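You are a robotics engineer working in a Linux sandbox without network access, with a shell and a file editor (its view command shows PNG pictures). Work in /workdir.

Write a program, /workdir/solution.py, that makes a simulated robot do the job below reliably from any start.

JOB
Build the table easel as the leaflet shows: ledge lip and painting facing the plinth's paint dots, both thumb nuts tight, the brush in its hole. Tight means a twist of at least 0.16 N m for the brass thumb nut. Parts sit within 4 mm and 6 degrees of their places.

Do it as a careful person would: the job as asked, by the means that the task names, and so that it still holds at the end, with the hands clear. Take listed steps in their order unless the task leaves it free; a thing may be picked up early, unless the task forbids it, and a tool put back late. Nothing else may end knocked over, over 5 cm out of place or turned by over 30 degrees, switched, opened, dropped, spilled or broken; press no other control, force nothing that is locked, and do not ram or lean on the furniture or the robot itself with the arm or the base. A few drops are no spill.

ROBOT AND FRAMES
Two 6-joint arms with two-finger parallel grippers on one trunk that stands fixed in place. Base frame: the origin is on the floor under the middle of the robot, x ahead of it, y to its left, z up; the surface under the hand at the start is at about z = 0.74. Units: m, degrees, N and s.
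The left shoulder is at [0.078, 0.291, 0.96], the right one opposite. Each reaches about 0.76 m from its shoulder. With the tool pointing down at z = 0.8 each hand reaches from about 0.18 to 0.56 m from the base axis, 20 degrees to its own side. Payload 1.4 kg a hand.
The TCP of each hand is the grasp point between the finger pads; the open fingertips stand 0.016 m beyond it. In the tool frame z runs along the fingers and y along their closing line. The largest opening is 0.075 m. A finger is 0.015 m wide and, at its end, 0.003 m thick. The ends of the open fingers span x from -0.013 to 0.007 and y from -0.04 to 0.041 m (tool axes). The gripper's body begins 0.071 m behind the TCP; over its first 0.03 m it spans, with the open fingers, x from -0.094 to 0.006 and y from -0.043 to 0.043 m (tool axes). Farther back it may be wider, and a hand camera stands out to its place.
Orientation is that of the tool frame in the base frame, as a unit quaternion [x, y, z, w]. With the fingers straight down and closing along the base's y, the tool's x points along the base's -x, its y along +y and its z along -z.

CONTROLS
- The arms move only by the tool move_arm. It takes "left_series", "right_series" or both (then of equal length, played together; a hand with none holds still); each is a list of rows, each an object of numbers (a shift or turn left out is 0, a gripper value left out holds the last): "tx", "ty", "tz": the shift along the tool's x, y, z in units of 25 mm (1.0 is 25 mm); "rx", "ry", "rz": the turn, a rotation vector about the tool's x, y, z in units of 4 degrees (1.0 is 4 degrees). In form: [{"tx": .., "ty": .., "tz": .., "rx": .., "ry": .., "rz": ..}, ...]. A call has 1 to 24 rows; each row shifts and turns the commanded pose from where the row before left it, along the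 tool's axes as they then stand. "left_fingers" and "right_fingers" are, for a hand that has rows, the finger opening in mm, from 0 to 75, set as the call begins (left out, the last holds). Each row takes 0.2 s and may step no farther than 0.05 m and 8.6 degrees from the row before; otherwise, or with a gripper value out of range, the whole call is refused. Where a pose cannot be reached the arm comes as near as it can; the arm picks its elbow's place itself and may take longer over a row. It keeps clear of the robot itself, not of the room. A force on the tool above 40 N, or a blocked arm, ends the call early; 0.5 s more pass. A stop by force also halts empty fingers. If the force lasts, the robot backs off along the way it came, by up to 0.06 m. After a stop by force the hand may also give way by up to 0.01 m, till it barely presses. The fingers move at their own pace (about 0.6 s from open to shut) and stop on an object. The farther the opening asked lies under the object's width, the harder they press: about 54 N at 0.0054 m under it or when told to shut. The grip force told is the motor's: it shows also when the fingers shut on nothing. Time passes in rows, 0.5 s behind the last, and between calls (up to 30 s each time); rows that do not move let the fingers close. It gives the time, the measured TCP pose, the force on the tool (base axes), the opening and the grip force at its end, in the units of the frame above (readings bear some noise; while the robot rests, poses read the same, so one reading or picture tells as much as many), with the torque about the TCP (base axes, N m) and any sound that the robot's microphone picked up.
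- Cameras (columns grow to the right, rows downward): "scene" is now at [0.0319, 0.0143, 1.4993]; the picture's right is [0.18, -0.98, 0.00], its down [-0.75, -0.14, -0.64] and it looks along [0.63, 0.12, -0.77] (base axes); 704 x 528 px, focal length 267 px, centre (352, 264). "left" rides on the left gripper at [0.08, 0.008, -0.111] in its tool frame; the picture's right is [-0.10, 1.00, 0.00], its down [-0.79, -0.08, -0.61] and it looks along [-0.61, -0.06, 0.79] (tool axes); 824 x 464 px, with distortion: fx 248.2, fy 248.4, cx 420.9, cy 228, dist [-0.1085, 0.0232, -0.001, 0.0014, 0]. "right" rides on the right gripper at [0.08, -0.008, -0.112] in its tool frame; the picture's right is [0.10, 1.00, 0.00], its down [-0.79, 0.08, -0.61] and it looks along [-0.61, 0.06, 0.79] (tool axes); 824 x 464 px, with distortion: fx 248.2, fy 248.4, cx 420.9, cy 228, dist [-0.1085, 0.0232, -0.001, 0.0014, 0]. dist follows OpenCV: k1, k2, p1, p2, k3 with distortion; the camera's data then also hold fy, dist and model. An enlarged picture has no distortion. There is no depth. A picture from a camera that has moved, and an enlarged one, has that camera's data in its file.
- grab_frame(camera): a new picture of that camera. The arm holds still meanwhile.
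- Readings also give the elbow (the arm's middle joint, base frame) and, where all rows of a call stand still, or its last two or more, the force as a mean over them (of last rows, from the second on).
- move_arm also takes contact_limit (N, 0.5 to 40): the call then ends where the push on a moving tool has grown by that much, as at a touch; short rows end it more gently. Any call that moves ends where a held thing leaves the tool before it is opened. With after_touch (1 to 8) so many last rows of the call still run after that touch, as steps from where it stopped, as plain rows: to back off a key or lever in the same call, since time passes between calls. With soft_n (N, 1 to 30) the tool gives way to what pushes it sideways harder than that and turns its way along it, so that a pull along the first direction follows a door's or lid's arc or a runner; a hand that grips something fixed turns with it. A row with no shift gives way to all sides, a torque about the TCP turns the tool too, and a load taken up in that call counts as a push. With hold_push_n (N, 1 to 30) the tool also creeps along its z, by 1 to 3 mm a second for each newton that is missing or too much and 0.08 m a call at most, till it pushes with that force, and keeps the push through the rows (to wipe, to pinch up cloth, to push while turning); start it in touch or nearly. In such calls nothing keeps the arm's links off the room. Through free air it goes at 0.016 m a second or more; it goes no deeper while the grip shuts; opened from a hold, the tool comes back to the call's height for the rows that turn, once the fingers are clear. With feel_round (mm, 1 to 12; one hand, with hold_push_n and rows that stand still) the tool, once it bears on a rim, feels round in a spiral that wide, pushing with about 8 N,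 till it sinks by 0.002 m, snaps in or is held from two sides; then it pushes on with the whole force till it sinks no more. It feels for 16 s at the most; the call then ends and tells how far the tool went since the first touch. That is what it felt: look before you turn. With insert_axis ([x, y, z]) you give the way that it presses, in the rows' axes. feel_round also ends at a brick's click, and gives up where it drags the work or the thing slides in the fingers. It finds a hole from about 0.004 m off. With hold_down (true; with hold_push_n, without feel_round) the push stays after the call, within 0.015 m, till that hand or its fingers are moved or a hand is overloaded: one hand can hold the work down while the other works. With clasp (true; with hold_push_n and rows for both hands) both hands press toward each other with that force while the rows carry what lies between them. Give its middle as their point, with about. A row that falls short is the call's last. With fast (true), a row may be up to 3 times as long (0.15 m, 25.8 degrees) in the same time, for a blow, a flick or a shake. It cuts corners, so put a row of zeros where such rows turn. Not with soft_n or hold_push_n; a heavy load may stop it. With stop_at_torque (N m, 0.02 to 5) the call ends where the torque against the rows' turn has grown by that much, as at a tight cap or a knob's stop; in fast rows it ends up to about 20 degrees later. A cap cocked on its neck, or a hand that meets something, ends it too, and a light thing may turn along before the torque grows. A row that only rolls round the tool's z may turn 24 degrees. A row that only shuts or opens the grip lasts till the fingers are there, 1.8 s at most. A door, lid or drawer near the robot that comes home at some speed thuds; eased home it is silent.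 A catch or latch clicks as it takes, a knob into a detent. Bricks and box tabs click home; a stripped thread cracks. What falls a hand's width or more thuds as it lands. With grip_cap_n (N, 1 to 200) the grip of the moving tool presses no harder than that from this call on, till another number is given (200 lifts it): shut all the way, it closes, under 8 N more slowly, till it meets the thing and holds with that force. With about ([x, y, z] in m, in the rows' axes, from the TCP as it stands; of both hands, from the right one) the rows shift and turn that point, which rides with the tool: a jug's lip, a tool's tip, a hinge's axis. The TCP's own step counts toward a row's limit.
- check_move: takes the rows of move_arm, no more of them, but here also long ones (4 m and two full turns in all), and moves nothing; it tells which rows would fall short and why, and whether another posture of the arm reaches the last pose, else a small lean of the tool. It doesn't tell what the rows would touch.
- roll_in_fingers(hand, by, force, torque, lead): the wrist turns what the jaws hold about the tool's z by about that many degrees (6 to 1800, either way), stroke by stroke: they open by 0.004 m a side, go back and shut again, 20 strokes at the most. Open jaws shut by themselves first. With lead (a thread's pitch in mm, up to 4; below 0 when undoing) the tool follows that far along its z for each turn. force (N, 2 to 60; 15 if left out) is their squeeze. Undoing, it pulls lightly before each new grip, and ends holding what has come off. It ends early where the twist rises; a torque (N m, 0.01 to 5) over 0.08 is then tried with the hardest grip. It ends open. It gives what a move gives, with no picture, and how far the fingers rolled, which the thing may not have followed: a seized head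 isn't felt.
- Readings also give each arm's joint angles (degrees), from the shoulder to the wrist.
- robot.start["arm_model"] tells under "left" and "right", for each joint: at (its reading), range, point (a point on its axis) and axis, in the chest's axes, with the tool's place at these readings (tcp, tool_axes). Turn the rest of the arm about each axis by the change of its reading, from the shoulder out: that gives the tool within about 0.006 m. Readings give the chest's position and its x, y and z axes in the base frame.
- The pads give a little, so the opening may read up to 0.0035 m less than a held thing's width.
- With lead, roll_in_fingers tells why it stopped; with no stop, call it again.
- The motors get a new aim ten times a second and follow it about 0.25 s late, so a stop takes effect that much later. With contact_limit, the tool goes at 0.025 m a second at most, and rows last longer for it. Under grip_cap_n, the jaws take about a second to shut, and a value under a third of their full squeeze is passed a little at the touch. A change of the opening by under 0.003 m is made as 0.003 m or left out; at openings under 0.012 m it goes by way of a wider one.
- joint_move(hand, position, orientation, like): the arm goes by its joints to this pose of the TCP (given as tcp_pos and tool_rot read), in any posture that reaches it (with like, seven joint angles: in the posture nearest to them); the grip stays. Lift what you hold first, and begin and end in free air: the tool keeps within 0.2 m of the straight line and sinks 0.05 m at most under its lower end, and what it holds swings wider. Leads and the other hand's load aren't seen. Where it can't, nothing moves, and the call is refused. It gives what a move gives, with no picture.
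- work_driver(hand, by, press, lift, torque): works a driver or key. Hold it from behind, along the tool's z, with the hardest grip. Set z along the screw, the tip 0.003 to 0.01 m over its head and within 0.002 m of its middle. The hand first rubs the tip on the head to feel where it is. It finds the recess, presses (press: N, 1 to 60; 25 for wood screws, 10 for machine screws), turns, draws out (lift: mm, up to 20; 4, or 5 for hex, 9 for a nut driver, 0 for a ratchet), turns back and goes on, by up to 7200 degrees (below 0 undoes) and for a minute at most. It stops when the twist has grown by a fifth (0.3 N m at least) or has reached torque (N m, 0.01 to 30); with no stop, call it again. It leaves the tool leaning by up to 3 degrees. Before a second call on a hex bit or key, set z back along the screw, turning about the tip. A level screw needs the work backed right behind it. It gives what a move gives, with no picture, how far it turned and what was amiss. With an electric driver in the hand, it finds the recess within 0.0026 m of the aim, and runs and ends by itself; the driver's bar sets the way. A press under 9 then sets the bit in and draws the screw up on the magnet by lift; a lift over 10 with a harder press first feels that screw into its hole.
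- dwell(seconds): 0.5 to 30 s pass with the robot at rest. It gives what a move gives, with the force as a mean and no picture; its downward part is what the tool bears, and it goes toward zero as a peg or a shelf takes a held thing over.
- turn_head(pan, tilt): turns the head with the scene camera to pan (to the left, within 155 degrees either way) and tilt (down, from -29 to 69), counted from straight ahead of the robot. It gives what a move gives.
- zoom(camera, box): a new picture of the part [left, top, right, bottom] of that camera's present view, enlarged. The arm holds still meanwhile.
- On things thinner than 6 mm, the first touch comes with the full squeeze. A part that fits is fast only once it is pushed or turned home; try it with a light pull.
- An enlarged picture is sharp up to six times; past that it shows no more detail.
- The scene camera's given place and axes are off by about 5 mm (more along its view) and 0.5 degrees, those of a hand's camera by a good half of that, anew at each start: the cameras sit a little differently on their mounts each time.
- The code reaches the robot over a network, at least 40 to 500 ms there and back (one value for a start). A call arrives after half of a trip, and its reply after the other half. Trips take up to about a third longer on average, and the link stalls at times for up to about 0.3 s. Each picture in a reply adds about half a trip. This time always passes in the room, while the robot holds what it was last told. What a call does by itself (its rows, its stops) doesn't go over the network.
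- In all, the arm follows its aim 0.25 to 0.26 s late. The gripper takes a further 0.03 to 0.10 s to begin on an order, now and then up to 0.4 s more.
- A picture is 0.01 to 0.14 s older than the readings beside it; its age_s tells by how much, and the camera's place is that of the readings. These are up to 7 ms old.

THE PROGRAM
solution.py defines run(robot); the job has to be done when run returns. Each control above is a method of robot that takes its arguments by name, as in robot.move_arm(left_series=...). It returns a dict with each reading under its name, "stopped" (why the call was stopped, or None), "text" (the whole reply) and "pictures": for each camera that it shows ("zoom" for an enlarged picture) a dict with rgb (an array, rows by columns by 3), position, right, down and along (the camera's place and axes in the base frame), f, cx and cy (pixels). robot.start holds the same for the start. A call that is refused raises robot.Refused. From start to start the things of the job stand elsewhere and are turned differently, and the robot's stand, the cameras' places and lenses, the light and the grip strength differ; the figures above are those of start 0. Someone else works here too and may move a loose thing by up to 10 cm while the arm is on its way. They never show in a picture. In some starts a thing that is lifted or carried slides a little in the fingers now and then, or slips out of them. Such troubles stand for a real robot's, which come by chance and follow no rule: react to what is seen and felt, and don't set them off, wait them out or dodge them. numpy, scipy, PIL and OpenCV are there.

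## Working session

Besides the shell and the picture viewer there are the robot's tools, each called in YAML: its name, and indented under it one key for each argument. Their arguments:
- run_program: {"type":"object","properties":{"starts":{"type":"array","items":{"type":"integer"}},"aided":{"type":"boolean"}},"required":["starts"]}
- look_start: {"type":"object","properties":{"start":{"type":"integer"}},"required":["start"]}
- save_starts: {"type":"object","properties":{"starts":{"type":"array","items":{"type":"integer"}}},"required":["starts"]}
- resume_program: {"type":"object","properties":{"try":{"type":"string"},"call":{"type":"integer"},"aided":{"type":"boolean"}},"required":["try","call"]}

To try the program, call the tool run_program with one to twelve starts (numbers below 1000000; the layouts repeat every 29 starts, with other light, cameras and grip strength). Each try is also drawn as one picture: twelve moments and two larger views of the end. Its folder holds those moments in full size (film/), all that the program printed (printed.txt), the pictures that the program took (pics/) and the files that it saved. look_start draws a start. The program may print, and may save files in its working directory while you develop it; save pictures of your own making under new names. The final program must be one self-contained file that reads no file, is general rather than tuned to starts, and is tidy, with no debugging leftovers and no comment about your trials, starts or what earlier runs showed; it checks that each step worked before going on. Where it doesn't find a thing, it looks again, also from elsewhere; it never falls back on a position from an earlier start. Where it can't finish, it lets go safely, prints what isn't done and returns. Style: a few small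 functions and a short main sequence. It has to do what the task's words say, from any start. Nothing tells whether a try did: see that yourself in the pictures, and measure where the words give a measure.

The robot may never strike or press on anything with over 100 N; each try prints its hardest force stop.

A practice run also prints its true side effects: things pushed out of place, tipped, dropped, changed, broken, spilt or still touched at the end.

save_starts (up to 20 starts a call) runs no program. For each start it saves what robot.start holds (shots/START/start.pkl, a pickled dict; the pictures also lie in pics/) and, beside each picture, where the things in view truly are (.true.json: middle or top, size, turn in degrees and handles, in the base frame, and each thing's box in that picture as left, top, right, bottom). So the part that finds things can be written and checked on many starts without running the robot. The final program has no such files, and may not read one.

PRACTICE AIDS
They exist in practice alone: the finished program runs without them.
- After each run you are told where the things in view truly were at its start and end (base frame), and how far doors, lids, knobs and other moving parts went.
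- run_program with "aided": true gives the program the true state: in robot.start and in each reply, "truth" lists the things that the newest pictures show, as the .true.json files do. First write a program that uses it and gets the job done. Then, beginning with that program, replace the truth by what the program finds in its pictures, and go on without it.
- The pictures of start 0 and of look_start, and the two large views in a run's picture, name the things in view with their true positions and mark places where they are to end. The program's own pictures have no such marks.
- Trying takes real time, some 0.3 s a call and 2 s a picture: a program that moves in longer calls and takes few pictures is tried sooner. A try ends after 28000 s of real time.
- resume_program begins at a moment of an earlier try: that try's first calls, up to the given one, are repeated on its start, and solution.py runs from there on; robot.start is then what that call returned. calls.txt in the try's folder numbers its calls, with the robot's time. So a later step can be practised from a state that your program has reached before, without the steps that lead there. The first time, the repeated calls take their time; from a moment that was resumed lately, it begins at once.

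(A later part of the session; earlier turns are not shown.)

```bash
cd /workdir; cat src/h_skills.py src/i_fit.py
```

```text
# ---------------------------------------------------------------- taking up and setting down

IN_HAND = np.array([1.5, 0.4, 1.5, 0.8, 1.5, 0.8])  # how a part may lie when it is gripped, in the tool's axes
SLID = np.array([5, 0.3, 5, 0.6, 7, 0.6])  # and how it may slide in the fingers later
WORK_X = 365.0  # the plinth is drawn this near, to bring the whole easel within reach


def room_for(shape, way, margin):
    low, high = np.sort(apply(way, shape.corners), 0)[[0, -1]] + [[-margin], [margin]]
    return Shape(12).solid(box((low[0], high[0]), (low[1], high[1]), (3, 60)))


class Handler(Bench):
    def choose(self, thing, seat=None, T=None):
        """The cost, arm and grasp that are best for taking the thing from where it lies, or from T, to a seat."""
        plans, fixed = [], self.bodies(thing, *self.arms)
        for arm in self.arms:
            costs = pick_costs(arm, thing.kind, thing.pose() if T is None else T, fixed)
            usable = np.flatnonzero(np.isfinite(costs))
            if seat is None:
                costs += GRASPS[thing.kind].undercut
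            elif len(usable):
                held = GRASPS[thing.kind].held[usable]
                costs[usable] += place_costs(arm, thing.kind, self.plinth.pose() @ seat, held, fixed)[0]
            plans.append((costs.min(), arm, costs.argmin()))
        return min(plans, key=lambda plan: plan[0])

    def pick(self, thing, seat=None, doubting=True):
        """Takes the thing up, if possible in a way that suits the seat. Gives the arm that holds it."""
        cost, arm, grasp = self.choose(thing, seat)
        if np.isinf(cost):
            cost, arm, grasp = self.choose(thing)
        if np.isinf(cost):
            self.make_room(thing)
            return self.pick(thing, seat)
        grasps = GRASPS[thing.kind]
        self.park(self.other(arm))
        arm.fingers(grasps.opening)
        self.go(arm, arm.joints(backed_off(thing.pose() @ grasps.taken[grasp])))
        thing.loosen(2 * NUDGED)
        for distance in (20, 0):
            view = self.look(arm.camera, thing)
            score = self.observe(thing, view)
            if doubting and score < 0.72 and self.reconsider(thing, view, max(score + 0.08, 0.66)):
                return self.pick(thing, seat, False)
            if not score:
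                thing.lose()
                self.locate(thing)
                raise Trouble(f'the {thing.kind} was not where it had been')
            tool = backed_off(thing.pose() @ grasps.taken[grasp], distance)
            arm.line(tool, 8)
        arm.settle(tool, 2, [1, 1, 1])
        arm.fingers(0, 10.0 if grasps.skew[grasp] else 200.0)
        if not -4 < arm.width() - grasps.width < 4 + abs(grasps.skew[grasp]) / 2:
            arm.fingers(grasps.opening)
            thing.loosen(10 * NUDGED)
            raise Trouble(f'the {thing.kind} was not gripped')
        lying = inv(arm.pose()) @ thing.pose() @ grasps.taken[grasp]
        arm.held = thing.put(arm.pose() @ shift(lying[0, 3], 0, lying[2, 3]) @ inv(grasps.held[grasp]), IN_HAND, arm)
        lifted = shift(z=35) @ arm.pose()
        if grasps.skew[grasp]:
            with contextlib.suppress(Trouble):
                arm.line(shift(z=-15) @ lifted, 6)
            arm.fingers(0)
        arm.line(lifted, 6)
        self.check_grip(arm)
        return arm

    def make_room(self, thing):
        """Moves away the loose part that keeps the hands from the thing."""
        for other in self.parts:
            if other.known and other.seat is None and 0 < norm((other.pose() - thing.pose())[:3, 3]) < 200:
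                other.known = False
                helps = np.isfinite(self.choose(thing)[0])
                other.known = True
                if helps and np.isfinite(self.choose(other)[0]):
                    return self.set_down(self.pick(other), keep_free=[(room_for(thing.shape, UP, 70), thing.pose())])
        self.fetch(thing)

    def fetch(self, thing):
        """Hooks the shut fingertips behind a thing that cannot be gripped where it lies, and draws it away."""
        def hooks(way):
            corners = apply(thing.pose(), thing.shape.corners)
            tip = corners.mean(0) + way * (((corners - corners.mean(0)) @ way).max() + 10)
            return shift(*tip[:2], corners[:, 2].min() + 7) @ postures @ shift(z=-16)

        fixed, plans = self.bodies(thing, *self.arms), []
        postures = products(pointing(ALL_ROUND, range(0, 66, 8)), turn('z', [0, 90, -90, 110, -110]))
        for arm, way in itertools.product(self.arms, turn('z', np.arange(-90, 91, 22.5))[:, :3, 0]):
            lane = shift(*np.outer(-way, np.arange(10, 71, 10))) @ shift(z=4) @ thing.pose()
            pull = 10 * np.cumprod(clearance([(thing.shape, lane)], fixed, 2.0) > 0).sum()
            if pull >= 30:
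                tools, far = hooks(way), norm(apply(inv(arm.shoulder) @ lane[0], np.zeros((1, 3))))
                costs = strain(arm, [shift(z=35) @ tools, tools, shift(*-pull * way) @ tools], 0, fixed,
                               abs(postures[:, :3, 1] @ way) > 0.7 * abs(postures[:, :3, 0] @ way))
                plans.append((costs.min() + far / 5 - pull / 30, arm, way, pull, costs.argmin()))
        cost, arm, way, pull, best = min(plans, key=lambda plan: plan[0], default=[np.inf] * 5)
        if np.isfinite(cost):
            self.park(self.other(arm))
            arm.fingers(0)
            self.go(arm, arm.joints(shift(z=35) @ hooks(way)[best]))
            self.see(thing, arm.camera)
            arm.settle(hooks(way)[best], 3, [1, 1, 1])
            arm.line(shift(*-pull * way) @ hooks(way)[best], 5)
            arm.line(shift(*5 * way) @ shift(z=45) @ arm.pose())
        thing.lose()
        raise Trouble(f'the {thing.kind} was out of reach')

    def holds(self, arm):
        return arm.held is not None and arm.grips(GRASPS[arm.held.kind].width)

    def check_grip(self, arm):
        """Looks at how the part lies in the fingers, and feels whether it is still there."""
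        if not self.holds(arm):
            raise Trouble(f'the {arm.held.kind} slipped out of the fingers')
        view = self.look(arm.camera, arm.held)
        for size in (0.2, 1, 2):
            arm.held.loosen(size * SLID)
            if self.observe(arm.held, view):
                break

    def release(self, arm):
        thing = arm.held
        arm.relax()
        arm.fingers(GRASPS[thing.kind].width + 14)
        arm.held = None
        return thing.put(thing.pose(), [2, 2, 2, 1, 1, 3])

    def withdraw(self, arm):
        """Draws the empty hand back by the freest way."""
        T = arm.pose()
        ways = np.array([backed_off(T, 50), T @ shift(z=-50), shift(z=50) @ T])
        stages = [T @ twist(part * untwist(inv(T) @ ways)) for part in (0.4, 0.7, 1)]
        solved = [arm.solve(stage) for stage in stages]
        merit = sum(clearance(arm.bodies(q), self.bodies(arm), 6.0) + np.minimum(room, 0) * 3 for q, room in solved)
        q, room = arm.solve(between(T, ways[merit.argmax()], 8))
        if room[0] > -2:
            with contextlib.suppress(NoWay):
                arm.follow(q[np.cumprod(room > -2, dtype=bool)], 8)

    def free_spots(self, thing, fixed):
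        """Poses in which the thing would lie on the table or on a board, with room around it."""
        way = RESTS[thing.kind][0][0]
        low, high = np.sort(apply(way, thing.shape.corners), 0)[[0, -1]]
        x, y, angle = rng.uniform([200, -450, 0], [600, 650, 360], (1500, 3)).T
        spots = shift(x, y, TABLE + rng.choice([0, 8], len(x))) @ turn('z', angle)
        below = apply(spots, box((low[0] - 8, high[0] + 8), (low[1] - 8, high[1] + 8), [-3]))
        borne = np.any([(shape.distance(apply(inv(T), below)) < 0).all(1) for shape, T in fixed], 0)
        spots = spots[borne & (below[..., 0].min(1) > belief.table_front + 15)]
        return spots[clearance([(room_for(thing.shape, way, 18), spots)], fixed, 2.0) > 0] @ shift(z=-low[2]) @ way

    def set_down(self, arm, seat=None, keep_free=()):
        """Lays the held part on a free spot, if possible one from which it can be taken to its seat."""
        thing, fixed = arm.held, self.bodies(arm.held, *self.arms)
        spots = self.free_spots(thing, fixed + list(keep_free))
        if thing.kind == 'brush':
            fingers = inv(thing.own())[:3, 2]
            spots = spots @ turn('z', -90 - np.degrees(np.arctan2(fingers[1], fingers[0])))
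        tools = spots @ inv(thing.own())
        gaps = np.maximum(0, 1.5 + apply(spots, thing.shape.corners)[..., 2].min(1)
                          - apply(tools, hand_shape(GRASPS[thing.kind].width).corners)[..., 2].min(1))
        tools = shift(z=gaps) @ tools
        costs = strain(arm, [tools, backed_off(tools), shift(z=35) @ tools], GRASPS[thing.kind].width + 14, fixed)
        costs += norm(spots[:, :2, 3] - [WORK_X, self.plinth.pose()[1, 3]], axis=1) / 100
        ranked = np.argsort(costs)[:min(25, np.isfinite(costs).sum())]
        if not len(ranked):
            raise Trouble(f'there is no room to set the {thing.kind} down')
        best = next((i for i in ranked if seat is None or np.isfinite(self.choose(thing, seat, spots[i])[0])), ranked[0])
        spot = spots[best]
        self.park(self.other(arm))
        self.go(arm, arm.joints(shift(z=35) @ tools[best]))
        self.check_grip(arm)
        arm.line(shift(z=gaps[best] - 4) @ spot @ inv(thing.own()), 4)
        self.release(arm).put(shift(*thing.pose()[:2, 3] - spot[:2, 3]) @ spot, [2, 2, 2, 1, 1, 3])
        self.withdraw(arm)

    def recover(self):
        """Frees the hands after a step that did not work."""
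        for arm in self.arms:
            if self.holds(arm):
                self.set_down(arm)
            elif arm.held:
                self.release(arm).lose()
            elif 5 < arm.width() < 35 and arm.reply[arm.name + '_grip_force'] > 3:
                arm.fingers(arm.opening + 14)
            if clearance(arm.bodies(arm.q[None]), self.bodies(arm))[0] < 12:
                self.withdraw(arm)


# ---------------------------------------------------------------- fitting a part

class Fitter(Handler):
    takers, rim = (), 0  # the fitted things that the part in hand is to go into or over, and the height where it meets them

    def waggle(self, thing, degrees):
        """Allows for the play of the uprights in the plinth, with which the whole easel sways."""
        if thing is self.plinth:
            return thing.loosen(degrees * NUDGED)
        foot = inv(shift(*thing.seat[:2, 3], -10)) @ thing.base
        sways = untwist(inv(foot) @ np.array([turn('x', degrees), turn('y', degrees)]) @ foot)
        belief.fade(thing.slots, 1, sways.T @ sways)
        thing.loosen(degrees * np.array([0.7, 0.7, 0.3, 0.3 + (thing.kind != 'upright'), 0.3, 0.7]))

    def meet(self, thing, seat, kind):
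        """Takes the things of this kind as those that the part is to meet next."""
        self.takers = [t for t in self.things if t.kind == kind
                       and (t is self.plinth or t.seat is not None and abs(t.seat[1, 3] - seat[1, 3]) < 100)]
        self.rim = seat[2, 3] + thing.shape.low[2] + FITTINGS[thing.kind].mouths[kind]
        for taker in self.takers:
            if taker.parent:
                self.waggle(taker.put(self.plinth.pose() @ taker.seat, [0.7, 0.7, 0.7, 0.3, 0.3, 0.5], self.plinth), 1)

    def goal(self, seat):
        """The seat in the base frame, moved to where the things that take the part are seen to stand."""
        ends = [(t, np.array([[POST_X, y, self.rim]])) for t in self.takers for y in (-POST_Y, POST_Y)
                if t.parent and max(abs(y - t.seat[1, 3]), abs(y - seat[1, 3])) < 100]
        if ends:
            moved = np.vstack([apply(t.own() @ inv(t.seat), end) - end for t, end in ends])
            seat = shift(*moved.mean(0)[:2]) @ seat @ turn('z', np.degrees((moved[0, 0] - moved[-1, 0]) / (2 * POST_Y)))
        return self.plinth.pose() @ seat

    def off(self, thing, seat):
        """How far the thing's foot lies off where it would be on its seat."""
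        return ((thing.pose() - self.goal(seat)) @ shift(z=thing.shape.low[2]))[:3, 3]

    def inspect(self, thing, seat):
        """Looks at the thing and at what takes it, with every camera that has it in view. Gives the scores."""
        foot = apply(thing.pose(), thing.shape.points[thing.shape.points[:, 2] < thing.shape.low[2] + 50])
        around, views = np.vstack([foot + [0, 0, -25], foot + [30, 30, 0], foot - [30, 30, 0]]), []
        for camera in [arm.camera for arm in sorted(self.arms, key=lambda arm: arm.held is None)] + [self.head]:
            lens, T = self.lenses[camera.kind], inv(camera.pose()) @ thing.pose()
            if sight_test(lens, camera, thing.shape, self.screens(thing))(T, thing.shape.points).mean() > 0.12:
                whole = [apply(thing.pose(), thing.shape.points)] * (thing.parent is camera.parent)
                views.append(self.look(camera, points=np.vstack([around] + whole)))
        for taker in self.takers:
            self.waggle(taker, 0.3)
            for view in views:
                self.observe(taker, view)
        for size in (0.06, 1) if thing.seat is None else [0]:
            thing.loosen(size * SLID)
            scores = np.array([self.observe(thing, view) for view in views])
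            if (scores > 0).sum() >= min(len(views), 2):
                break
        return scores

    def line_up(self, arm, seat, height):
        """Brings the held part to rest at a height above its seat, till it is seen to be right over it."""
        thing = arm.held
        for _ in range(3):
            tool = shift(z=height) @ self.goal(seat) @ inv(thing.own())
            if norm((tool - arm.pose())[:3, 3]) > 5:
                arm.line(shift(z=4) @ tool, 8)
            arm.settle(tool, tip=thing.own() @ shift(z=thing.shape.low[2]))
            self.inspect(thing, seat)
            if norm(self.off(thing, seat)[:2]) < 1:
                break

    def carry(self, arm, seat, lowest):
        """Brings the held part over its seat, and the other hand's camera beside it."""
        thing, fitting = arm.held, FITTINGS[arm.held.kind]
        above, low = (shift(z=z) @ self.goal(seat) @ inv(thing.own()) for z in (fitting.depth + 15, lowest))
        self.go(arm, arm.joints(above))
        self.check_grip(arm)
        foot = apply(thing.pose(), some(thing.shape.points[thing.shape.points[:, 2] < thing.shape.low[2] + 3], 8))
        sides = apply(thing.pose(), 1.04 * some(thing.shape.points[thing.shape.points[:, 2] < thing.shape.low[2] + 40], 24))
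        self.watch(self.other(arm), np.vstack([foot - [0, 0, 5], foot - [0, 0, 12], sides]), arm.camera.pose()[:3, 3],
                   arm.bodies(arm.joints(low)) * (fitting.depth > 40))

    def press(self, arm, seat, height, force=0, sway=0):
        """Lowers the held part toward a height above its seat, pushing and circling. Gives the height it is at."""
        thing, now = arm.held, self.off(arm.held, seat)[2]
        part = np.linspace(0, 1, 13 if sway else int(abs(now - height) / 3) + 3)[1:]
        x, y = sway * abs(np.sin(np.pi * part)) ** 0.5 * [np.cos(4 * np.pi * part), np.sin(4 * np.pi * part)]
        poses = shift(x, y, now + part * (height - now)) @ self.goal(seat)
        arm.trace(arm.joints(poses @ inv(thing.own())), (0, 0, -force), thing.own() @ shift(z=thing.shape.low[2]))
        return self.off(thing, seat)[2]

    def rub(self, arm, seat, height, reach):
        """Rubs the held part lightly on the rim that it rests on, in a widening spiral."""
        thing, part = arm.held, np.linspace(0, 1, 23)
        radius = (reach + 2 * part - 1) * np.minimum(1, 12 * np.minimum(part, 1 - part))
        poses = shift(radius * np.cos(20 * part), radius * np.sin(20 * part), height) @ self.goal(seat)
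        poses = poses @ turn('z', radius / 8 * np.sin(31 * part))
        arm.trace(arm.joints(poses @ inv(thing.own())), (0, 0, -1.2), thing.own() @ shift(z=thing.shape.low[2]))

    def enter(self, arm, seat, mouth, free):
        """Gets the held part past a rim. If it hangs free, it is first lined up by sight."""
        thing, inside, dip = arm.held, max(mouth - 6, 2.5), max(mouth - 10, -2)
        for again in range(3):
            if free:
                self.line_up(arm, seat, mouth + 5)
            elif again:
                self.press(arm, seat, mouth + 7)
            height = self.press(arm, seat, dip)
            for reach in (4, 6, 8):
                if height > inside:
                    self.rub(arm, seat, height, reach)
                    height = self.press(arm, seat, dip)
            self.inspect(thing, seat)
            *aside, height = self.off(thing, seat)
            if height < inside and norm(aside) < 7:
                return
        raise Trouble(f'the {thing.kind} does not go in')

    def lower(self, arm, seat, height):
        """Slides the held part down to a height above its seat, shaking it where it binds."""
        now, stalls = self.off(arm.held, seat)[2], 0
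        while now > height + 2 + stalls:
            aim = max(now - (8 if stalls else 15), height - 2)
            before, now = now, self.press(arm, seat, aim, 2 * stalls, 2 * (stalls > 0))
            stalls = stalls + 1 if now > before - 4 else 0
            if stalls > 1 and now < FITTINGS[arm.held.kind].slide / 2:
                return
            if stalls > 3:
                raise Trouble(f'the {arm.held.kind} binds')

    def confirm(self, arm, thing):
        """Makes sure that the thing is on its seat."""
        self.takers = ()
        for again in range(4):
            if again:
                self.park(self.other(arm))
                self.watch(arm, apply(thing.pose(), some(thing.shape.points, 16)))
                self.waggle(thing, 1)
            if np.maximum(self.inspect(thing, thing.seat) - 0.5, 0).sum() > 0.2:
                return
        thing.lose()
        raise Trouble(f'the {thing.kind} is not on its seat')

    def insert(self, arm, seat):
        """Puts the held part on its seat; where the grasp does not allow that, sets it down for a new one."""
        thing, fitting = arm.held, FITTINGS[arm.held.kind]
        cost, turned, lowest = (values[0] for values in place_costs(
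            arm, thing.kind, self.plinth.pose() @ seat, inv(thing.own())[None], self.bodies(thing, *self.arms), -2))
        if np.isinf(cost):
            return self.set_down(arm, seat)
        seat = seat @ turned
        (kind, mouth), *later = fitting.mouths.items()
        self.meet(thing, seat, kind)
        self.carry(arm, seat, lowest)
        self.inspect(thing, seat)
        try:
            if fitting.depth > mouth + 10:
                arm.settle(shift(z=fitting.depth + 8) @ self.goal(seat) @ inv(thing.own()), 2)
            self.enter(arm, seat, mouth, True)
            for kind, mouth in later:
                self.meet(thing, seat, kind)
                self.inspect(thing, seat)
                self.lower(arm, seat, mouth + 6)
                self.enter(arm, seat, mouth, False)
            if fitting.slide:
                self.takers = ()
            self.lower(arm, seat, lowest)
        except Trouble:
            if self.holds(arm):
                arm.line(shift(z=fitting.depth + 12 - self.off(thing, seat)[2]) @ arm.pose(), 5)
                raise
        self.release(arm).put(self.goal(seat), [0.5, 0.5, 1, 0.7, 0.7, 1], self.plinth).seat = seat
        self.withdraw(arm)
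        self.confirm(arm, thing)
```

```bash
cd /workdir; cat src/j_job.py src/z_debug.py; cat dev/build.sh dev/e4.py; ls dev
```

```text
# ---------------------------------------------------------------- the steps of the job

TIGHT = 0.3  # N m beyond the friction of a free nut
NUT_HEIGHT = 178.0


class Builder(Fitter):
    fast = ()  # the nuts that are tight

    def clear_lane(self):
        """Moves parts away that lie where the plinth is to be drawn."""
        T = self.plinth.pose()
        lane = shift(np.linspace(WORK_X - T[0, 3] - 12, 0, 4)) @ T
        hook = T @ shift(45)
        for thing in [t for t in self.parts if t.known and t.seat is None]:
            ahead = (inv(T) @ thing.pose())[0, 3] < 60
            blocking = clearance([(self.plinth.shape, lane if ahead else hook[None])], [(thing.shape, thing.pose())])
            if blocking.min() < 2 and (ahead or abs(thing.pose()[1, 3] - T[1, 3]) < 70):
                self.set_down(self.pick(thing), keep_free=[(self.plinth.shape, P) for P in [*lane, hook]])

    def draw_plinth(self):
        """Hooks the open fingertips behind the plinth and draws it near."""
        def hook(x):
            edge = shift(x, self.plinth.pose()[1, 3], TABLE + 26) @ shift(70)
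            return edge @ pointing(0, tilts) @ shift(-7, 0, 16 / np.cos(np.radians(tilts)) - 16)

        self.mind_plinth()
        if self.plinth.pose()[0, 3] < WORK_X + 18:
            return
        self.clear_lane()
        tilts = np.arange(5.0, 55, 5)
        start, end = hook(self.plinth.pose()[0, 3] + 12), hook(WORK_X)
        fixed = self.bodies(self.plinth, *self.arms)
        costs = np.array([strain(arm, [shift(z=45) @ start, start, end], 75, fixed) + tilts / 15 for arm in self.arms])
        side, best = np.unravel_index(costs.argmin(), costs.shape)
        if np.isinf(costs.min()):
            raise Trouble('the plinth is out of reach')
        arm = self.arms[side]
        self.park(self.other(arm))
        arm.fingers(75)
        self.go(arm, arm.joints(shift(z=45) @ start[best]))
        if not self.see(self.plinth, arm.camera):
            raise Trouble('the plinth was not where it had been')
        arm.line(hook(self.plinth.pose()[0, 3] + 12)[best], 8)
        before = arm.pose()
        arm.trace(arm.joints(between(before, end[best], 20)), np.outer(np.minimum(np.arange(20) / 4, 1), [-8, 0, -5]))
        self.plinth.put(shift(arm.pose()[0, 3] - before[0, 3] + 12) @ self.plinth.pose(), [8, 8, 0, 0, 0, 5])
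        arm.line(shift(15) @ arm.pose())
        arm.line(shift(z=45) @ arm.pose())
        self.see(self.plinth, arm.camera)
        self.park(arm)
        self.mind_plinth()
        if self.plinth.pose()[0, 3] > WORK_X + 18:
            raise Trouble('the plinth did not come near enough')

    def next_part(self, kind):
        """The part and the seat to go on with, paired so that the other seat can be served too."""
        parts = [t for t in self.parts if t.kind == kind]
        loose = [t if t.known else self.locate(t) for t in parts if t.seat is None]
        seats = [seat for seat in FITTINGS[kind].seats
                 if not any(t.seat is not None and abs(t.seat[1, 3] - seat[1, 3]) < 1 for t in parts)]
        if len(loose) == 1:
            return loose[0], seats[0]
        costs = np.array([[min(self.choose(t, seat)[0], 30) for seat in seats] for t in loose])
        pairs = [(0, 0), (1, 1)] if np.trace(costs) < np.trace(costs[::-1]) else [(0, 1), (1, 0)]
        part, seat = min(pairs, key=lambda pair: costs[pair])
        return loose[part], seats[seat]

    def fit(self, kind, count=1):
        """Fits parts of this kind till so many are on their seats."""
        for _ in range(4):
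            if sum(t.kind == kind and t.seat is not None for t in self.parts) >= count:
                return
            thing, seat = self.next_part(kind)
            arm = self.pick(thing, seat)
            self.mind_plinth()
            self.insert(arm, seat)
        raise Trouble(f'no grasp brings the {kind} to its seat')

    def plan_strokes(self, centre):
        """The arm, the tilt and the widest run of falling headings at which a hand can turn a nut."""
        plans, headings = [], np.arange(270, -271, -7.5)
        for arm, tilt in itertools.product(self.arms, (13, 18, 8)):
            tools = centre @ pointing(headings, tilt) @ shift(z=-11)
            usable = np.isfinite(strain(arm, [shift(z=-7) @ tools, shift(z=12) @ tools], 42, [])).tolist()
            runs = [list(run) for ok, run in itertools.groupby(range(len(headings)), usable.__getitem__) if ok]
            if runs:
                run = max(runs, key=len)
                run = run[max(0, len(run) - 23) // 2:][:23]
                plans.append((len(run) - abs(tilt - 13) / 2, arm, tilt, headings[run]))
        if not plans or max(plan[0] for plan in plans) < 4:
            raise Trouble('the nut is out of reach')
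        return max(plans, key=lambda plan: plan[0])[1:]

    def stroke(self, arm, grip, headings, readings):
        """Turns the gripped nut, by small steps once it resists. Notes the torques, and tells whether it is tight."""
        heading = headings[0]
        while heading > headings[-1] + 1:
            free = np.median(readings)
            if min(readings[-2:]) > free + TIGHT:
                return True
            aim = headings[-1] if max(readings[-2:]) < free + 0.09 else heading - 3
            path = np.linspace(heading, aim, int((heading - aim) / 7.6) + 3)[1:]
            arm.trace(arm.joints(grip(path)), (0, 0, -1), **{'stop_at_torque': 0.15} if heading - aim > 3 else {})
            stopped = arm.reply['stopped']
            heading = path[abs(arm.joints(grip(path)) - arm.q).max(1).argmin()] if stopped else aim
            readings.append(free + 0.15 if stopped else arm.torque())
        return False

    def tighten(self, nut):
        """Screws the nut down, half a turn at a time, till it is tight."""
        def grip(heading):
            return shift(z=sunk) @ centre @ pointing(heading, tilt) @ shift(z=-11)

        self.mind_plinth()
        centre, sunk = shift(*nut.pose()[:3, 3]) @ shift(z=2.5), 0
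        arm, tilt, headings = self.plan_strokes(centre)
        self.park(self.other(arm))
        arm.fingers(44)
        self.go(arm, arm.joints(shift(z=12) @ grip(headings[0])[0]))
        self.see(nut, arm.camera)
        centre = shift(*(nut.pose() + self.plinth.pose() @ nut.seat)[:2, 3] / 2, centre[2, 3])
        arm.line(grip(headings[0])[0], 4)
        readings, tight, floor = [0.06] * 40, False, self.plinth.pose()[2, 3] + NUT_HEIGHT + 2.5 - centre[2, 3]
        for _ in range(int(3600 / np.ptp(headings))):
            arm.settle(grip(headings[0])[0], 2.5, [1, 1, 1])
            arm.fingers(0)
            if not arm.grips(GRASPS['nut'].width):
                raise Trouble('the nut was not gripped')
            tight = self.stroke(arm, grip, headings, readings)
            arm.relax()
            arm.fingers(44)
            if tight:
                break
            sunk = max(sunk - np.ptp(headings) / 360, min(floor, 0))
            arm.trace(arm.joints(grip(headings[::-1])))
        nut.seat = shift(*nut.seat[:2, 3], NUT_HEIGHT)
        nut.put(shift(z=floor - 2.5) @ centre, [2, 2, 1, 1, 1, 0], self.plinth)
        self.withdraw(arm)
        self.confirm(arm, nut)
        if not tight:
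            raise Trouble('the nut does not become tight')

    def fasten(self, count):
        """Puts the next nut on its stud and tightens it."""
        self.fit('nut', count)
        self.tighten(next(t for t in self.parts if t.kind == 'nut' and t.seat is not None and t not in self.fast))
        self.fast = [t for t in self.parts if t.kind == 'nut' and t.seat is not None]

    def attempt(self, step, *arguments, tries=7):
        for again in range(tries):
            try:
                if again:
                    self.recover()
                return step(*arguments)
            except (Trouble, self.robot.Refused) as trouble:
                problem = trouble
        raise Trouble(problem)

    def clear_away(self):
        self.park(*self.arms)


def run(robot):
    job = Builder(robot)
    steps = [('finding the parts', job.survey),
             ('calibrating the left arm', job.calibrate, job.arms[0]),
             ('calibrating the right arm', job.calibrate, job.arms[1]),
             ('drawing the plinth near', job.draw_plinth),
             ('first upright', job.fit, 'upright'), ('second upright', job.fit, 'upright', 2),
             ('first spacer', job.fit, 'spacer'), ('second spacer', job.fit, 'spacer', 2),
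             ('ledge', job.fit, 'ledge'), ('canvas', job.fit, 'canvas'),
             ('clamp bar', job.fit, 'clamp bar'), ('top rail', job.fit, 'rail'),
             ('first nut', job.fasten, 1), ('second nut', job.fasten, 2),
             ('brush', job.fit, 'brush'), ('moving the hands away', job.clear_away)]
    for number, (name, *step) in enumerate(steps):
        try:
            job.attempt(*step)
        except Trouble as trouble:
            print(f'Stopped: {trouble}. Not done:', ', '.join(step[0] for step in steps[number:]))
            with contextlib.suppress(Trouble):
                job.attempt(job.recover, tries=2)
                job.attempt(job.clear_away, tries=2)
            return
    print('The easel is built.')

# ======== DEBUG ========
import pickle, time, os, sys, traceback
np.set_printoptions(precision=1, suppress=True, linewidth=200, formatter={'float_kind': lambda v: '%.1f' % v})
LOG = open('log.txt', 'w', buffering=1); ST = dict(calls=0, t=0, pics=0, truth=None, n=0)
def log(*a): print('[%d %.0fs]' % (ST['calls'], ST['t']), *a, file=LOG)
class Spy:
    def __init__(s, r): s.r = r; s.start = r.start; s.Refused = r.Refused
    def __getattr__(s, n):
        def f(**k):
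            out = getattr(s.r, n)(**k); ST['calls'] += 1; ST['t'] = out.get('time_s', ST['t'])
            if ST['t'] > ST.get('limit', 2400): raise TimeoutError
            if out.get('pictures'): ST['pic'] = list(out['pictures'].values())[0]; ST['truth'] = out.get('truth')
            odd = {a: b for a, b in out.items() if not a.startswith(('left_', 'right_', 'chest', 'head', 'left joints', 'right joints')) and a not in ('text', 'time_s', 'pictures', 'truth', 'stopped') and n == 'move_arm'}
            if odd or out.get('stopped'): log('   REPLY', n, str(out.get('stopped'))[:90], {a: b for a, b in odd.items() if not a.startswith('stopped')}, [(h, out[h + '_joint angles'], out[h + '_ft_force']) for h in ('left', 'right') if h + '_series' in k and 'torque grew' not in str(out.get('stopped'))])
            return out
        return f
_vi = View.__init__
def _v(self, picture, camera):
    _vi(self, picture, camera); self.im = picture['rgb'].copy(); ST['pics'] += 1; self.no = ST['pics']; self.pic = picture
View.__init__ = _v
_sg = sighting
def sighting(view, thing, T, cov, bodies):
    out = _sg(view, thing, T, cov, bodies); ST.setdefault('sg', []).append((out, view, T, bodies)); return out
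def _draw(view, thing, T, bodies, col):
    e = thing.shape.edges[showing(thing.shape.edges, T)]; e = e[sight_test(view, view.camera, thing.shape, bodies)(T, e[:, 0])]
    for x, y in view.pixels(apply(T, e[:, 0])): cv2.circle(view.im, (int(x * 16), int(y * 16)), 12, col, -1, cv2.LINE_AA, 4)
    cv2.imwrite('v%03d.jpg' % view.no, view.im[..., ::-1])
def _data(view, thing, out, bodies):
    here = inv(view.camera.pose())
    with open('fits.pkl', 'ab') as f: pickle.dump((view.no, thing.kind, view.camera.kind, out, {k: v for k, v in view.pic.items() if k != 'rgb'}, view.camera.parent.q if view.camera.parent else None, thing.parent is not None and thing.parent is view.camera.parent, view.camera.pose(), thing.pose()), f)
_ob = Bench.observe
def _o(self, thing, view, *a, **k):
    ST['sg'] = []; before = thing.pose(); ok = _ob(self, thing, view, *a, **k)
    out, _, T, bodies = max(ST['sg'], key=lambda s: s[0][0]); d = untwist(inv(T) @ out[1])
    d = np.r_[before[:3, :3] @ d[:3], before[:3, :3] @ d[3:]]
    log('  obs', thing.kind, view.camera.kind, 'v%d' % view.no, 'OK' if ok else 'FAIL', '%.2f' % out[0], d, '->', thing.pose()[:3, 3])
    if not ok: _draw(view, thing, T, bodies, (0, 255, 255))
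    _draw(view, thing, out[1], bodies, (255, 0, 255) if ok else (255, 0, 0)); _data(view, thing, out, bodies); return ok
Bench.observe = _o
_se = search
def search(thing, views, centre, reach, bodies, *a, **k):
    ST['sg'] = []; sc = _se(thing, views, centre, reach, bodies, *a, **k)
    log('  search', thing.kind, views[0].camera.kind, 'v%d' % views[0].no, '%.2f' % sc, untwist(thing.pose()) if thing.known else None)
    if thing.known:
        for v in views: _draw(v, thing, inv(v.camera.pose()) @ thing.pose(), bodies, (255, 0, 255))
    return sc
_st = Arm.settle
def _s(self, T, *a, **k):
    c = ST['calls']; r = _st(self, T, *a, **k); log('  settle', ST['calls'] - c, (self.pose() - T)[:3, 3], untwist(inv(T) @ self.pose())[3:], 'droop', self.droop); return r
Arm.settle = _s
_tr = Arm.trace
def _t(self, path, force=(0, 0, 0), *a, **k):
    q0 = self.q
    try: return _tr(self, path, force, *a, **k)
    finally:
        with open('moves.pkl', 'ab') as f: pickle.dump(dict(call=ST['calls'], t=ST['t'], arm=self.name, q0=q0, path=np.float32(path[-4:]), aim=joint_angles(self.side, self.aim), q=self.q, droop=self.droop, force=np.abs(force).max(), held=self.held and self.held.kind, by=[f.name for f in traceback.extract_stack()[-4:-1]], ft=self.reply[self.name + '_ft_force'], stop=self.reply.get('stopped'), x=belief.x[self.slots]), f)
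Arm.trace = _t
_pr = Builder.press
def _p(self, arm, seat, *a, **k):
    r = _pr(self, arm, seat, *a, **k); t = arm.held
    log('  press', np.array(a[:3]), k, '->', self.off(t, seat), untwist(inv(self.goal(seat)) @ t.pose())[3:], arm.reply[arm.name + '_ft_force']); return r
Builder.press = _p
_ru = Builder.rub
def _r(self, arm, seat, *a, **k):
    _ru(self, arm, seat, *a, **k); t = arm.held
    log('  rub', np.array(a), '->', self.off(t, seat), untwist(inv(self.goal(seat)) @ t.pose())[3:], arm.reply[arm.name + '_ft_force'])
Builder.rub = _r
_in = Builder.inspect
def _i(self, t, seat):
    r = _in(self, t, seat); log('  inspect', t.kind, (r > 0).sum(), self.off(t, seat), untwist(inv(self.goal(seat)) @ t.pose())[3:]); return r
Builder.inspect = _i
def _wrap(cls, name, before=None, after=None):
    f = getattr(cls, name)
    def g(self, *a, **k):
        if before: before(self, *a, **k)
        r = f(self, *a, **k)
        if after: after(self, r, *a, **k)
        return r
    setattr(cls, name, g)
_wrap(Builder, 'choose', after=lambda s, r, t, seat=None, T=None: T is None and log('  choose', t.kind, t.pose()[:3, 3], None if seat is None else seat[1, 3], '%.1f' % r[0], r[1].name, 'tilt %d skew %d' % (180 - lean(GRASPS[t.kind].held[r[2]]), GRASPS[t.kind].skew[r[2]])))
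_wrap(Builder, 'pick', after=lambda s, r, t, *a, **k: log('PICKED', t.kind, r.name, 'w %.1f' % r.width(), untwist(inv(t.own()))[:3]))
_wrap(Builder, 'set_down', lambda s, a, *b, **k: ST.update(sd=a.held), lambda s, r, *a, **k: log('SETDOWN', ST['sd'].kind, untwist(ST['sd'].pose())))
_wrap(Builder, 'confirm', after=lambda s, r, a, t: log('SEATED', t.kind, t.own()[:3, 3], untwist(inv(t.seat) @ t.own())))
_wrap(Builder, 'watch', after=lambda s, r, a, *b, **k: log('  watch', a.name, r, a.camera.pose()[:3, 3]))
_wrap(Builder, 'plan_strokes', after=lambda s, r, c: log('STROKES', r[0].name, r[1], r[2][[0, -1]]))
_wrap(Builder, 'stroke', lambda s, a, g, h, rd: ST.update(n=len(rd), e=(a.pose() - g(h[0])[0])[:3, 3]), lambda s, r, a, g, h, rd: log('  stroke', r, ST['e'], (a.pose() - g(h[0])[0])[:3, 3], ' '.join('%.2f' % v for v in rd[ST['n']:])))
_wrap(Builder, 'calibrate', after=lambda s, r, a: log('CAL', a.name, belief.x[a.slots][:18], s.plinth.pose()[:3, 3]))
_wrap(Builder, 'draw_plinth', after=lambda s, r: log('PLINTH', untwist(s.plinth.pose())))
_at = Builder.attempt
def _a(self, step, *a, **k):
    ST['step'] = ST.get('step', -1) + 1
    if ST['step'] < ST.get('skip', 0): return
    if ST['step'] > ST.get('last', 99): return
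    if ST['step']: save(self, 's%d' % ST['step'])
    log('STEP', ST['step'], step.__name__, [x for x in a if not isinstance(x, Arm)], 'cpu %d' % time.process_time())
    return _at(self, step, *a, **k)
Builder.attempt = _a
def _ti(self, *a):
    Exception.__init__(self, *a); log('TROUBLE', *a, [f.name for f in traceback.extract_stack()[-7:-1] if f.name not in ('g', '_a')]); ST.setdefault('troubles', []).append(str(a[0])[:50])
Trouble.__init__ = _ti
def main(robot, state=None, last=99):
    global Builder
    robot = Spy(robot); ST['last'] = last
    if state:
        b = restore(Builder, robot, state); ST['skip'] = int(state.split('/s')[-1].split('.')[0]); Builder = lambda robot: b
    try: _run(robot)
    except TimeoutError: print('TIMEOUT at step', ST['step'])
    except Exception: log(traceback.format_exc()); print('EXC')
    log('END cpu %d' % time.process_time()); print(len(ST.get('troubles', [])), 'troubles')
_run = run
def save(bench, name):
    th = lambda t: None if t is None else t.name if isinstance(t, Arm) else bench.things.index(t)
    S = dict(x=belief.x, P=belief.P, things=[(t.kind, t.slots, t.base, th(t.parent), {k: v for k, v in vars(t).items() if k not in ('kind', 'slots', 'base', 'parent', 'shape')}) for t in bench.things], head=(bench.head.slots, bench.head.base), lenses={k: vars(v) for k, v in bench.lenses.items()},
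             arms=[{**{k: v for k, v in vars(a).items() if k not in ('robot', 'camera', 'held')}, 'cam': (a.camera.slots, a.camera.base), 'held': th(a.held)} for a in bench.arms], calls=ST['calls'],
             extra={k: v for k, v in vars(bench).items() if isinstance(v, (np.ndarray, float, int))}, fast=[th(t) for t in bench.fast])
    pickle.dump(S, open(name + '.state', 'wb')); log('SAVED', name) if name[0] != 's' else 0
def restore(cls, robot, path):
    S = pickle.load(open(path, 'rb')); b = cls.__new__(cls); b.robot = robot; belief.x, belief.P = S['x'], S['P']; ST['calls'] = S['calls']; vars(b).update(S['extra'])
    def mk(kind, slots, base, parent=None):
        t = Thing.__new__(Thing); t.kind, t.shape, t.slots, t.base, t.parent = kind, SHAPES.get(kind), slots, base, parent; t.seat = None; return t
    b.things = [mk(*t[:3]) for t in S['things']]; b.head = mk('scene', *S['head']); b.arms = []; b.lenses = {}
    for k, v in S['lenses'].items(): b.lenses[k] = Lens.__new__(Lens); vars(b.lenses[k]).update(v)
    for d in S['arms']:
        a = Arm.__new__(Arm); vars(a).update(d); a.robot = robot; a.camera = mk(a.name, *d['cam'], a); a.held = None if d['held'] is None else b.things[d['held']]; b.arms.append(a)
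    for t, d in zip(b.things, S['things']): t.parent = None if d[3] is None else b.arms[d[3] == 'right'] if isinstance(d[3], str) else b.things[d[3]]; vars(t).update(d[4])
    b.plinth, b.parts = b.things[0], b.things[2:2 + len(PARTS)]
    b.room = next(t for t in b.things if t.kind == 'room'); belief.table_front = b.room.pose()[0, 3] - 235; b.fast = [b.things[i] for i in S['fast']]
    return b
#!/bin/bash
cd /workdir/src; cat [a-y]_*.py z_debug.py ${1:+../dev/$1} > ../solution.py; python3 -m py_compile ../solution.py && wc -l ../solution.py
def run(robot): main(robot)
armx.py
b4.pkl
build.sh
c1.py
c2.py
c3.py
c4.py
c5.py
c6.py
c7.py
c8.py
c9.py
cal.pkl
cal2.pkl
cf.py
d1.py
d2.py
dims.py
e0.py
e1.py
e2.py
e3.py
e4.py
e5.py
ed.py
exp1.py
exp2.py
exp3.py
exp4.py
kin.py
lg
m.py
mock.py
off.py
p1.py
p2.py
pr.py
s1.py
se.py
st.py
sv.py
t.py
t1.py
t2.py
t3.py
t4.py
util.py
v1.py
v2.py
v3.py
v4.py
v5.py
v6.py
v7.py
v8.py
vis0.py
x1.py
x2.py
x3.py
x4.py
z.py
```

```bash
cd /workdir; grep -H "slipped\|left the\|leaves the\|slid" runs/0[23]*/log.txt | cut -c1-260 | head -40; ls runs | tail -70 | tr '\n' ' '
```

```text
runs/029_start1/log.txt:[365 639s]    REPLY move_arm stopped in row 10 (left hand): the held thing left the tool; the commanded pose is now the measured one {'heard': 'thud', 'stopped in row 10 (left hand)': 'the held thing left the tool; the commanded pose is
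runs/029_start1/log.txt:[365 639s] TROUBLE the left arm stopped in row 10 (left hand): the held thing left the tool; the commanded pose is now the measured one ['carry', 'go', 'follow', 'trace', 'send', 'call']
runs/029_start3/log.txt:[391 594s]    REPLY move_arm stopped in row 7 (left hand): the held thing left the tool; the commanded pose is now the measured one {'stopped in row 7 (left hand)': 'the held thing left the tool; the commanded pose is now the measured o
runs/029_start3/log.txt:[391 594s] TROUBLE the left arm stopped in row 7 (left hand): the held thing left the tool; the commanded pose is now the measured one ['pick', 'line', 'follow', 'trace', 'send', 'call']
runs/029_start5/log.txt:[321 573s]    REPLY move_arm stopped in row 7 (left hand): the held thing left the tool; the commanded pose is now the measured one {'stopped in row 7 (left hand)': 'the held thing left the tool; the commanded pose is now the measured o
runs/029_start5/log.txt:[321 573s] TROUBLE the left arm stopped in row 7 (left hand): the held thing left the tool; the commanded pose is now the measured one ['pick', 'line', 'follow', 'trace', 'send', 'call']
runs/029_start6/log.txt:[303 604s]    REPLY move_arm stopped in row 8 (left hand): the held thing left the tool; the commanded pose is now the measured one {'stopped in row 8 (left hand)': 'the held thing left the tool; the commanded pose is now the measured o
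runs/029_start6/log.txt:[303 604s] TROUBLE the left arm stopped in row 8 (left hand): the held thing left the tool; the commanded pose is now the measured one ['pick', 'line', 'follow', 'trace', 'send', 'call']
runs/029_start9/log.txt:[292 536s]    REPLY move_arm stopped in row 14 (left hand): the held thing left the tool; the commanded pose is now the measured one {'heard': 'thud', 'stopped in row 14 (left hand)': 'the held thing left the tool; the commanded pose is
runs/029_start9/log.txt:[292 536s] TROUBLE the left arm stopped in row 14 (left hand): the held thing left the tool; the commanded pose is now the measured one ['carry', 'go', 'follow', 'trace', 'send', 'call']
runs/033_start30/log.txt:[755 1262s]    REPLY move_arm stopped in row 7 (right hand): the held thing left the tool; the commanded pose is now the {} [('right', [13.3, 57.4, 0.0, 47.8, 38.8, 112.3, 19.9], [0.5, 1.1, 0.1])]
runs/033_start30/log.txt:[755 1262s] TROUBLE the right arm stopped in row 7 (right hand): the held thing left the tool; the commanded pose is now the measured one ['go', 'follow', '_t', 'trace', 'send', 'call']
011_start0 012_start0 013_start15 014_start15 015_start15 016_start15 017_start15 018_start15 019_start15 020_start15 021_start15 022_start15 023_start15 024_start15 025_start15 026_start15 027_start15 028_start15 029_start0 029_start1 029_start10 029_start11 029_start12 029_start13 029_start3 029_start4 029_start5 029_start6 029_start8 029_start9 030_start4 031_start4 032_start11 032_start4 033_start14 033_start15 033_start16 033_start17 033_start18 033_start19 033_start2 033_start29 033_start30 033_start33 033_start35 033_start7 037_start1 037_start10 037_start12 037_start13 037_start17 037_start18 037_start19 037_start2 037_start35 037_start7 037_start8 037_start9 038_start58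 038_start59 038_start60 038_start61 038_start62 038_start63 038_start64 038_start65 038_start66 038_start67 038_start68 038_start71 
```

```bash
cd /workdir; cat dev/lg dev/m.py dev/pr.py dev/st.py dev/mock.py | cut -c1-220
```

```text
#!/bin/bash
# compact log: lg RUN [pattern to drop]
f=$(ls -d /workdir/runs/$1* | head -1)/log.txt; grep -v "obs.* OK \|${2:-zzzz}" $f | cut -c1-170
# usage: m.py run cols scale items...   item: N (overlay), fN (film frame), pNAME
from util import *
run=glob.glob('/workdir/runs/'+sys.argv[1]+'*')[0] if '_' not in sys.argv[1] else '/workdir/runs/'+sys.argv[1];ims=[]
for a in sys.argv[4:]:
    f=sorted(glob.glob(run+'/film/*'))[int(a[1:])] if a[0]=='f' else glob.glob(run+'/pics/'+a[1:]+'*.png')[0] if a[0]=='p' else run+'/v%03d.jpg'%int(a) if a.isdigit() else run+'/'+a
    ims.append(Image.open(f).convert('RGB'))
mont(ims,int(sys.argv[2]),scale=float(sys.argv[3]))
# presses / inspections / seconds per step
import sys,glob,re
for d in sorted(glob.glob('/workdir/runs/%s_start*'%sys.argv[1]),key=lambda d:int(d.split('start')[-1])):
    out=[];cur=None
    for l in open(d+'/log.txt'):
        m=re.match(r'\[(\d+) (\d+)s\] (\s*\w+)',l)
        if not m: continue
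        t=int(m[2]);k=m[3].strip()
        if k=='STEP': cur=dict(n=int(l.split()[3]),t=t,p=0,i=0,T=0,e=t);out.append(cur)
        cur['e']=t
        if k=='press':cur['p']+=1
        if k=='inspect':cur['i']+=1
        if k=='TROUBLE':cur['T']+=1
    print('%3s'%d.split('start')[-1],' '.join('%d:%3ds%2dp%s'%(c['n'],c['e']-c['t'],c['p'],'!'*min(c['T'],3)+' '*(3-min(c['T'],3))) for c in out if 3<c['n']<15))
# helpers: load src + restore a state offline
import sys,os,glob,pickle
sys.path.insert(0,'/workdir/dev')
os.chdir('/tmp')
exec(''.join(open(f).read() for f in sorted(glob.glob('/workdir/src/*.py'))))
def moves(run):
    out=[];f=open('/workdir/runs/'+run+'/moves.pkl','rb')
    try:
        while 1: out.append(pickle.load(f))
    except EOFError: return out
def fits(run):
    out=[];f=open('/workdir/runs/'+run+'/fits.pkl','rb')
    try:
        while 1: out.append(pickle.load(f))
    except EOFError: return out
def state(run,n): return restore(Builder,None,'/workdir/runs/%s/s%d.state'%(run,n))
def name(shape): return next((k for k,v in SHAPES.items() if v is shape),'link%d'%LINKS.index(shape) if shape in LINKS else 'hand')
from p1 import *
import off,traceback
class Mock:
    class Refused(Exception): pass
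    def __init__(s,S): s.start=S;s.t=0;s.w={'left':75,'right':75};s.turned=0
    def move_arm(s,**k):
        name='left' if 'left_series' in k else 'right';arm=s.job.arms[name=='right'];T=arm.aim;rows=k[name+'_series'];assert 0<len(rows)<=24
        y0=yaw(T@turn('y',180))
        for r in rows: T=T@twist(np.array([r.get(a,0) for a in ('tx','ty','tz','rx','ry','rz')])*([25]*3+[4]*3))
        s.t+=.2*len(rows)+.9;q=joint_angles(arm.side,T);q=q-LAG*np.tanh((q-arm.q)/2)*0;T=arm.shoulder@T
        f=k.get(name+'_fingers')
        if f==0 and sys._getframe(3).f_code.co_name!='fetch':
            t=min([t for t in s.job.parts if t.known],key=lambda t:t.shape.distance(apply(inv(t.pose()),(T@shift(z=8))[None,:3,3]))[0]);f=GRASPS[t.kind].width
        if f is not None: s.w[name]=f
        if s.w[name]==28 and not arm.held: s.turned+=(y0-yaw(T@turn('y',180))+90)%360-90
        return {'stopped':None,name+'_joint angles':list(np.insert(q,2,0)),name+'_tcp_pos':T[:3,3]/1000,name+'_tool_rot':Rotation.from_matrix(T[:3,:3]).as_quat(),name+'_width':s.w[name]/1000,name+'_grip_force':0,name+'_m
off.LAG[:]=0;off.STIFFNESS[:]=1e9
class B(Builder):
    def look(s,*a,**k): return None
    def observe(s,*a,**k): return True
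    def calibrate(s,a): belief.x[a.slots[9]]=float(os.environ.get('O4',0))
    def locate(s,t):
        if not hasattr(t,'real'): t.real=shift(450,s.plinth.pose()[1,3]-170,750)
        s.out('?'+t.kind);return t.put(t.real,np.zeros(6))
    def survey(s):
        s.park(*s.arms);belief.table_front=[T for k,T in s.W if k=='plinth'][0][0,3]-235
        for k,T in s.W:
            t=next((t for t in [s.plinth,s.room]+s.parts if t.kind==k and not t.known),None) or Thing(k)
            if k!='deck': t.put(T,np.zeros(6));t.real=T
            if t not in s.things and k!='deck': s.things.append(t)
    def out(s,x): s.line+=' '+x
    def pick(s,t,seat=None):
        c,a,g=s.choose(t,seat);s.out('%s:%s%.1f'%(t.kind[:2],a.name[0].upper(),c));return super().pick(t,seat)
    def set_down(s,a,*b,**k):
        t=a.held;super().set_down(a,*b,**k);t.real=t.pose();s.out('down(%d,%d)'%tuple(t.pose()[:2,3]))
    def fetch(s,t):
        a=[x.aim for x in s.arms];r=off.Arm.line;L=[]
        def ln(self,T,*a,**k): L.append((self.pose()[:3,3],T[:3,3]));return r(self,T,*a,**k)
        off.Arm.line=ln
        try: super().fetch(t)
        finally:
            off.Arm.line=r
            if len(L)>1: d=L[-2][1]-L[-2][0];t.real=shift(*d[:2]*(1-8/norm(d)))@t.real;s.out('fetch(%d,%d)'%tuple(d[:2]))
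    def watch(s,*a,**k):
        r=super().watch(*a,**k)
        if not r: s.out('NOWATCH')
        return r
    def plan_strokes(s,c):
        r=super().plan_strokes(c);s.robot.turned=0;s.out('[%s %d %d]'%(r[0].name[0],r[1],np.ptp(r[2])));return r
    def attempt(s,step,*a,tries=7):
        def st(*a):
            try: return step(*a)
            except Trouble as e: s.out('<%s>'%e);raise
        return super().attempt(st,*a,tries=4)
for n in map(int,sys.argv[1:]):
    S,W=layout(n);belief.__init__();r=Mock(S);t0=time.process_time()
    def mk(robot):
        j=r.job=B(robot);j.W=W;j.line='';return j
    off.Builder=mk
    try: off.run(r)
    except Exception: traceback.print_exc()
    print(n,[T for k,T in W if k=='plinth'][0][:2,3],r.job.line,'| %ds cpu %d'%(r.t,time.process_time()-t0),flush=True)
```

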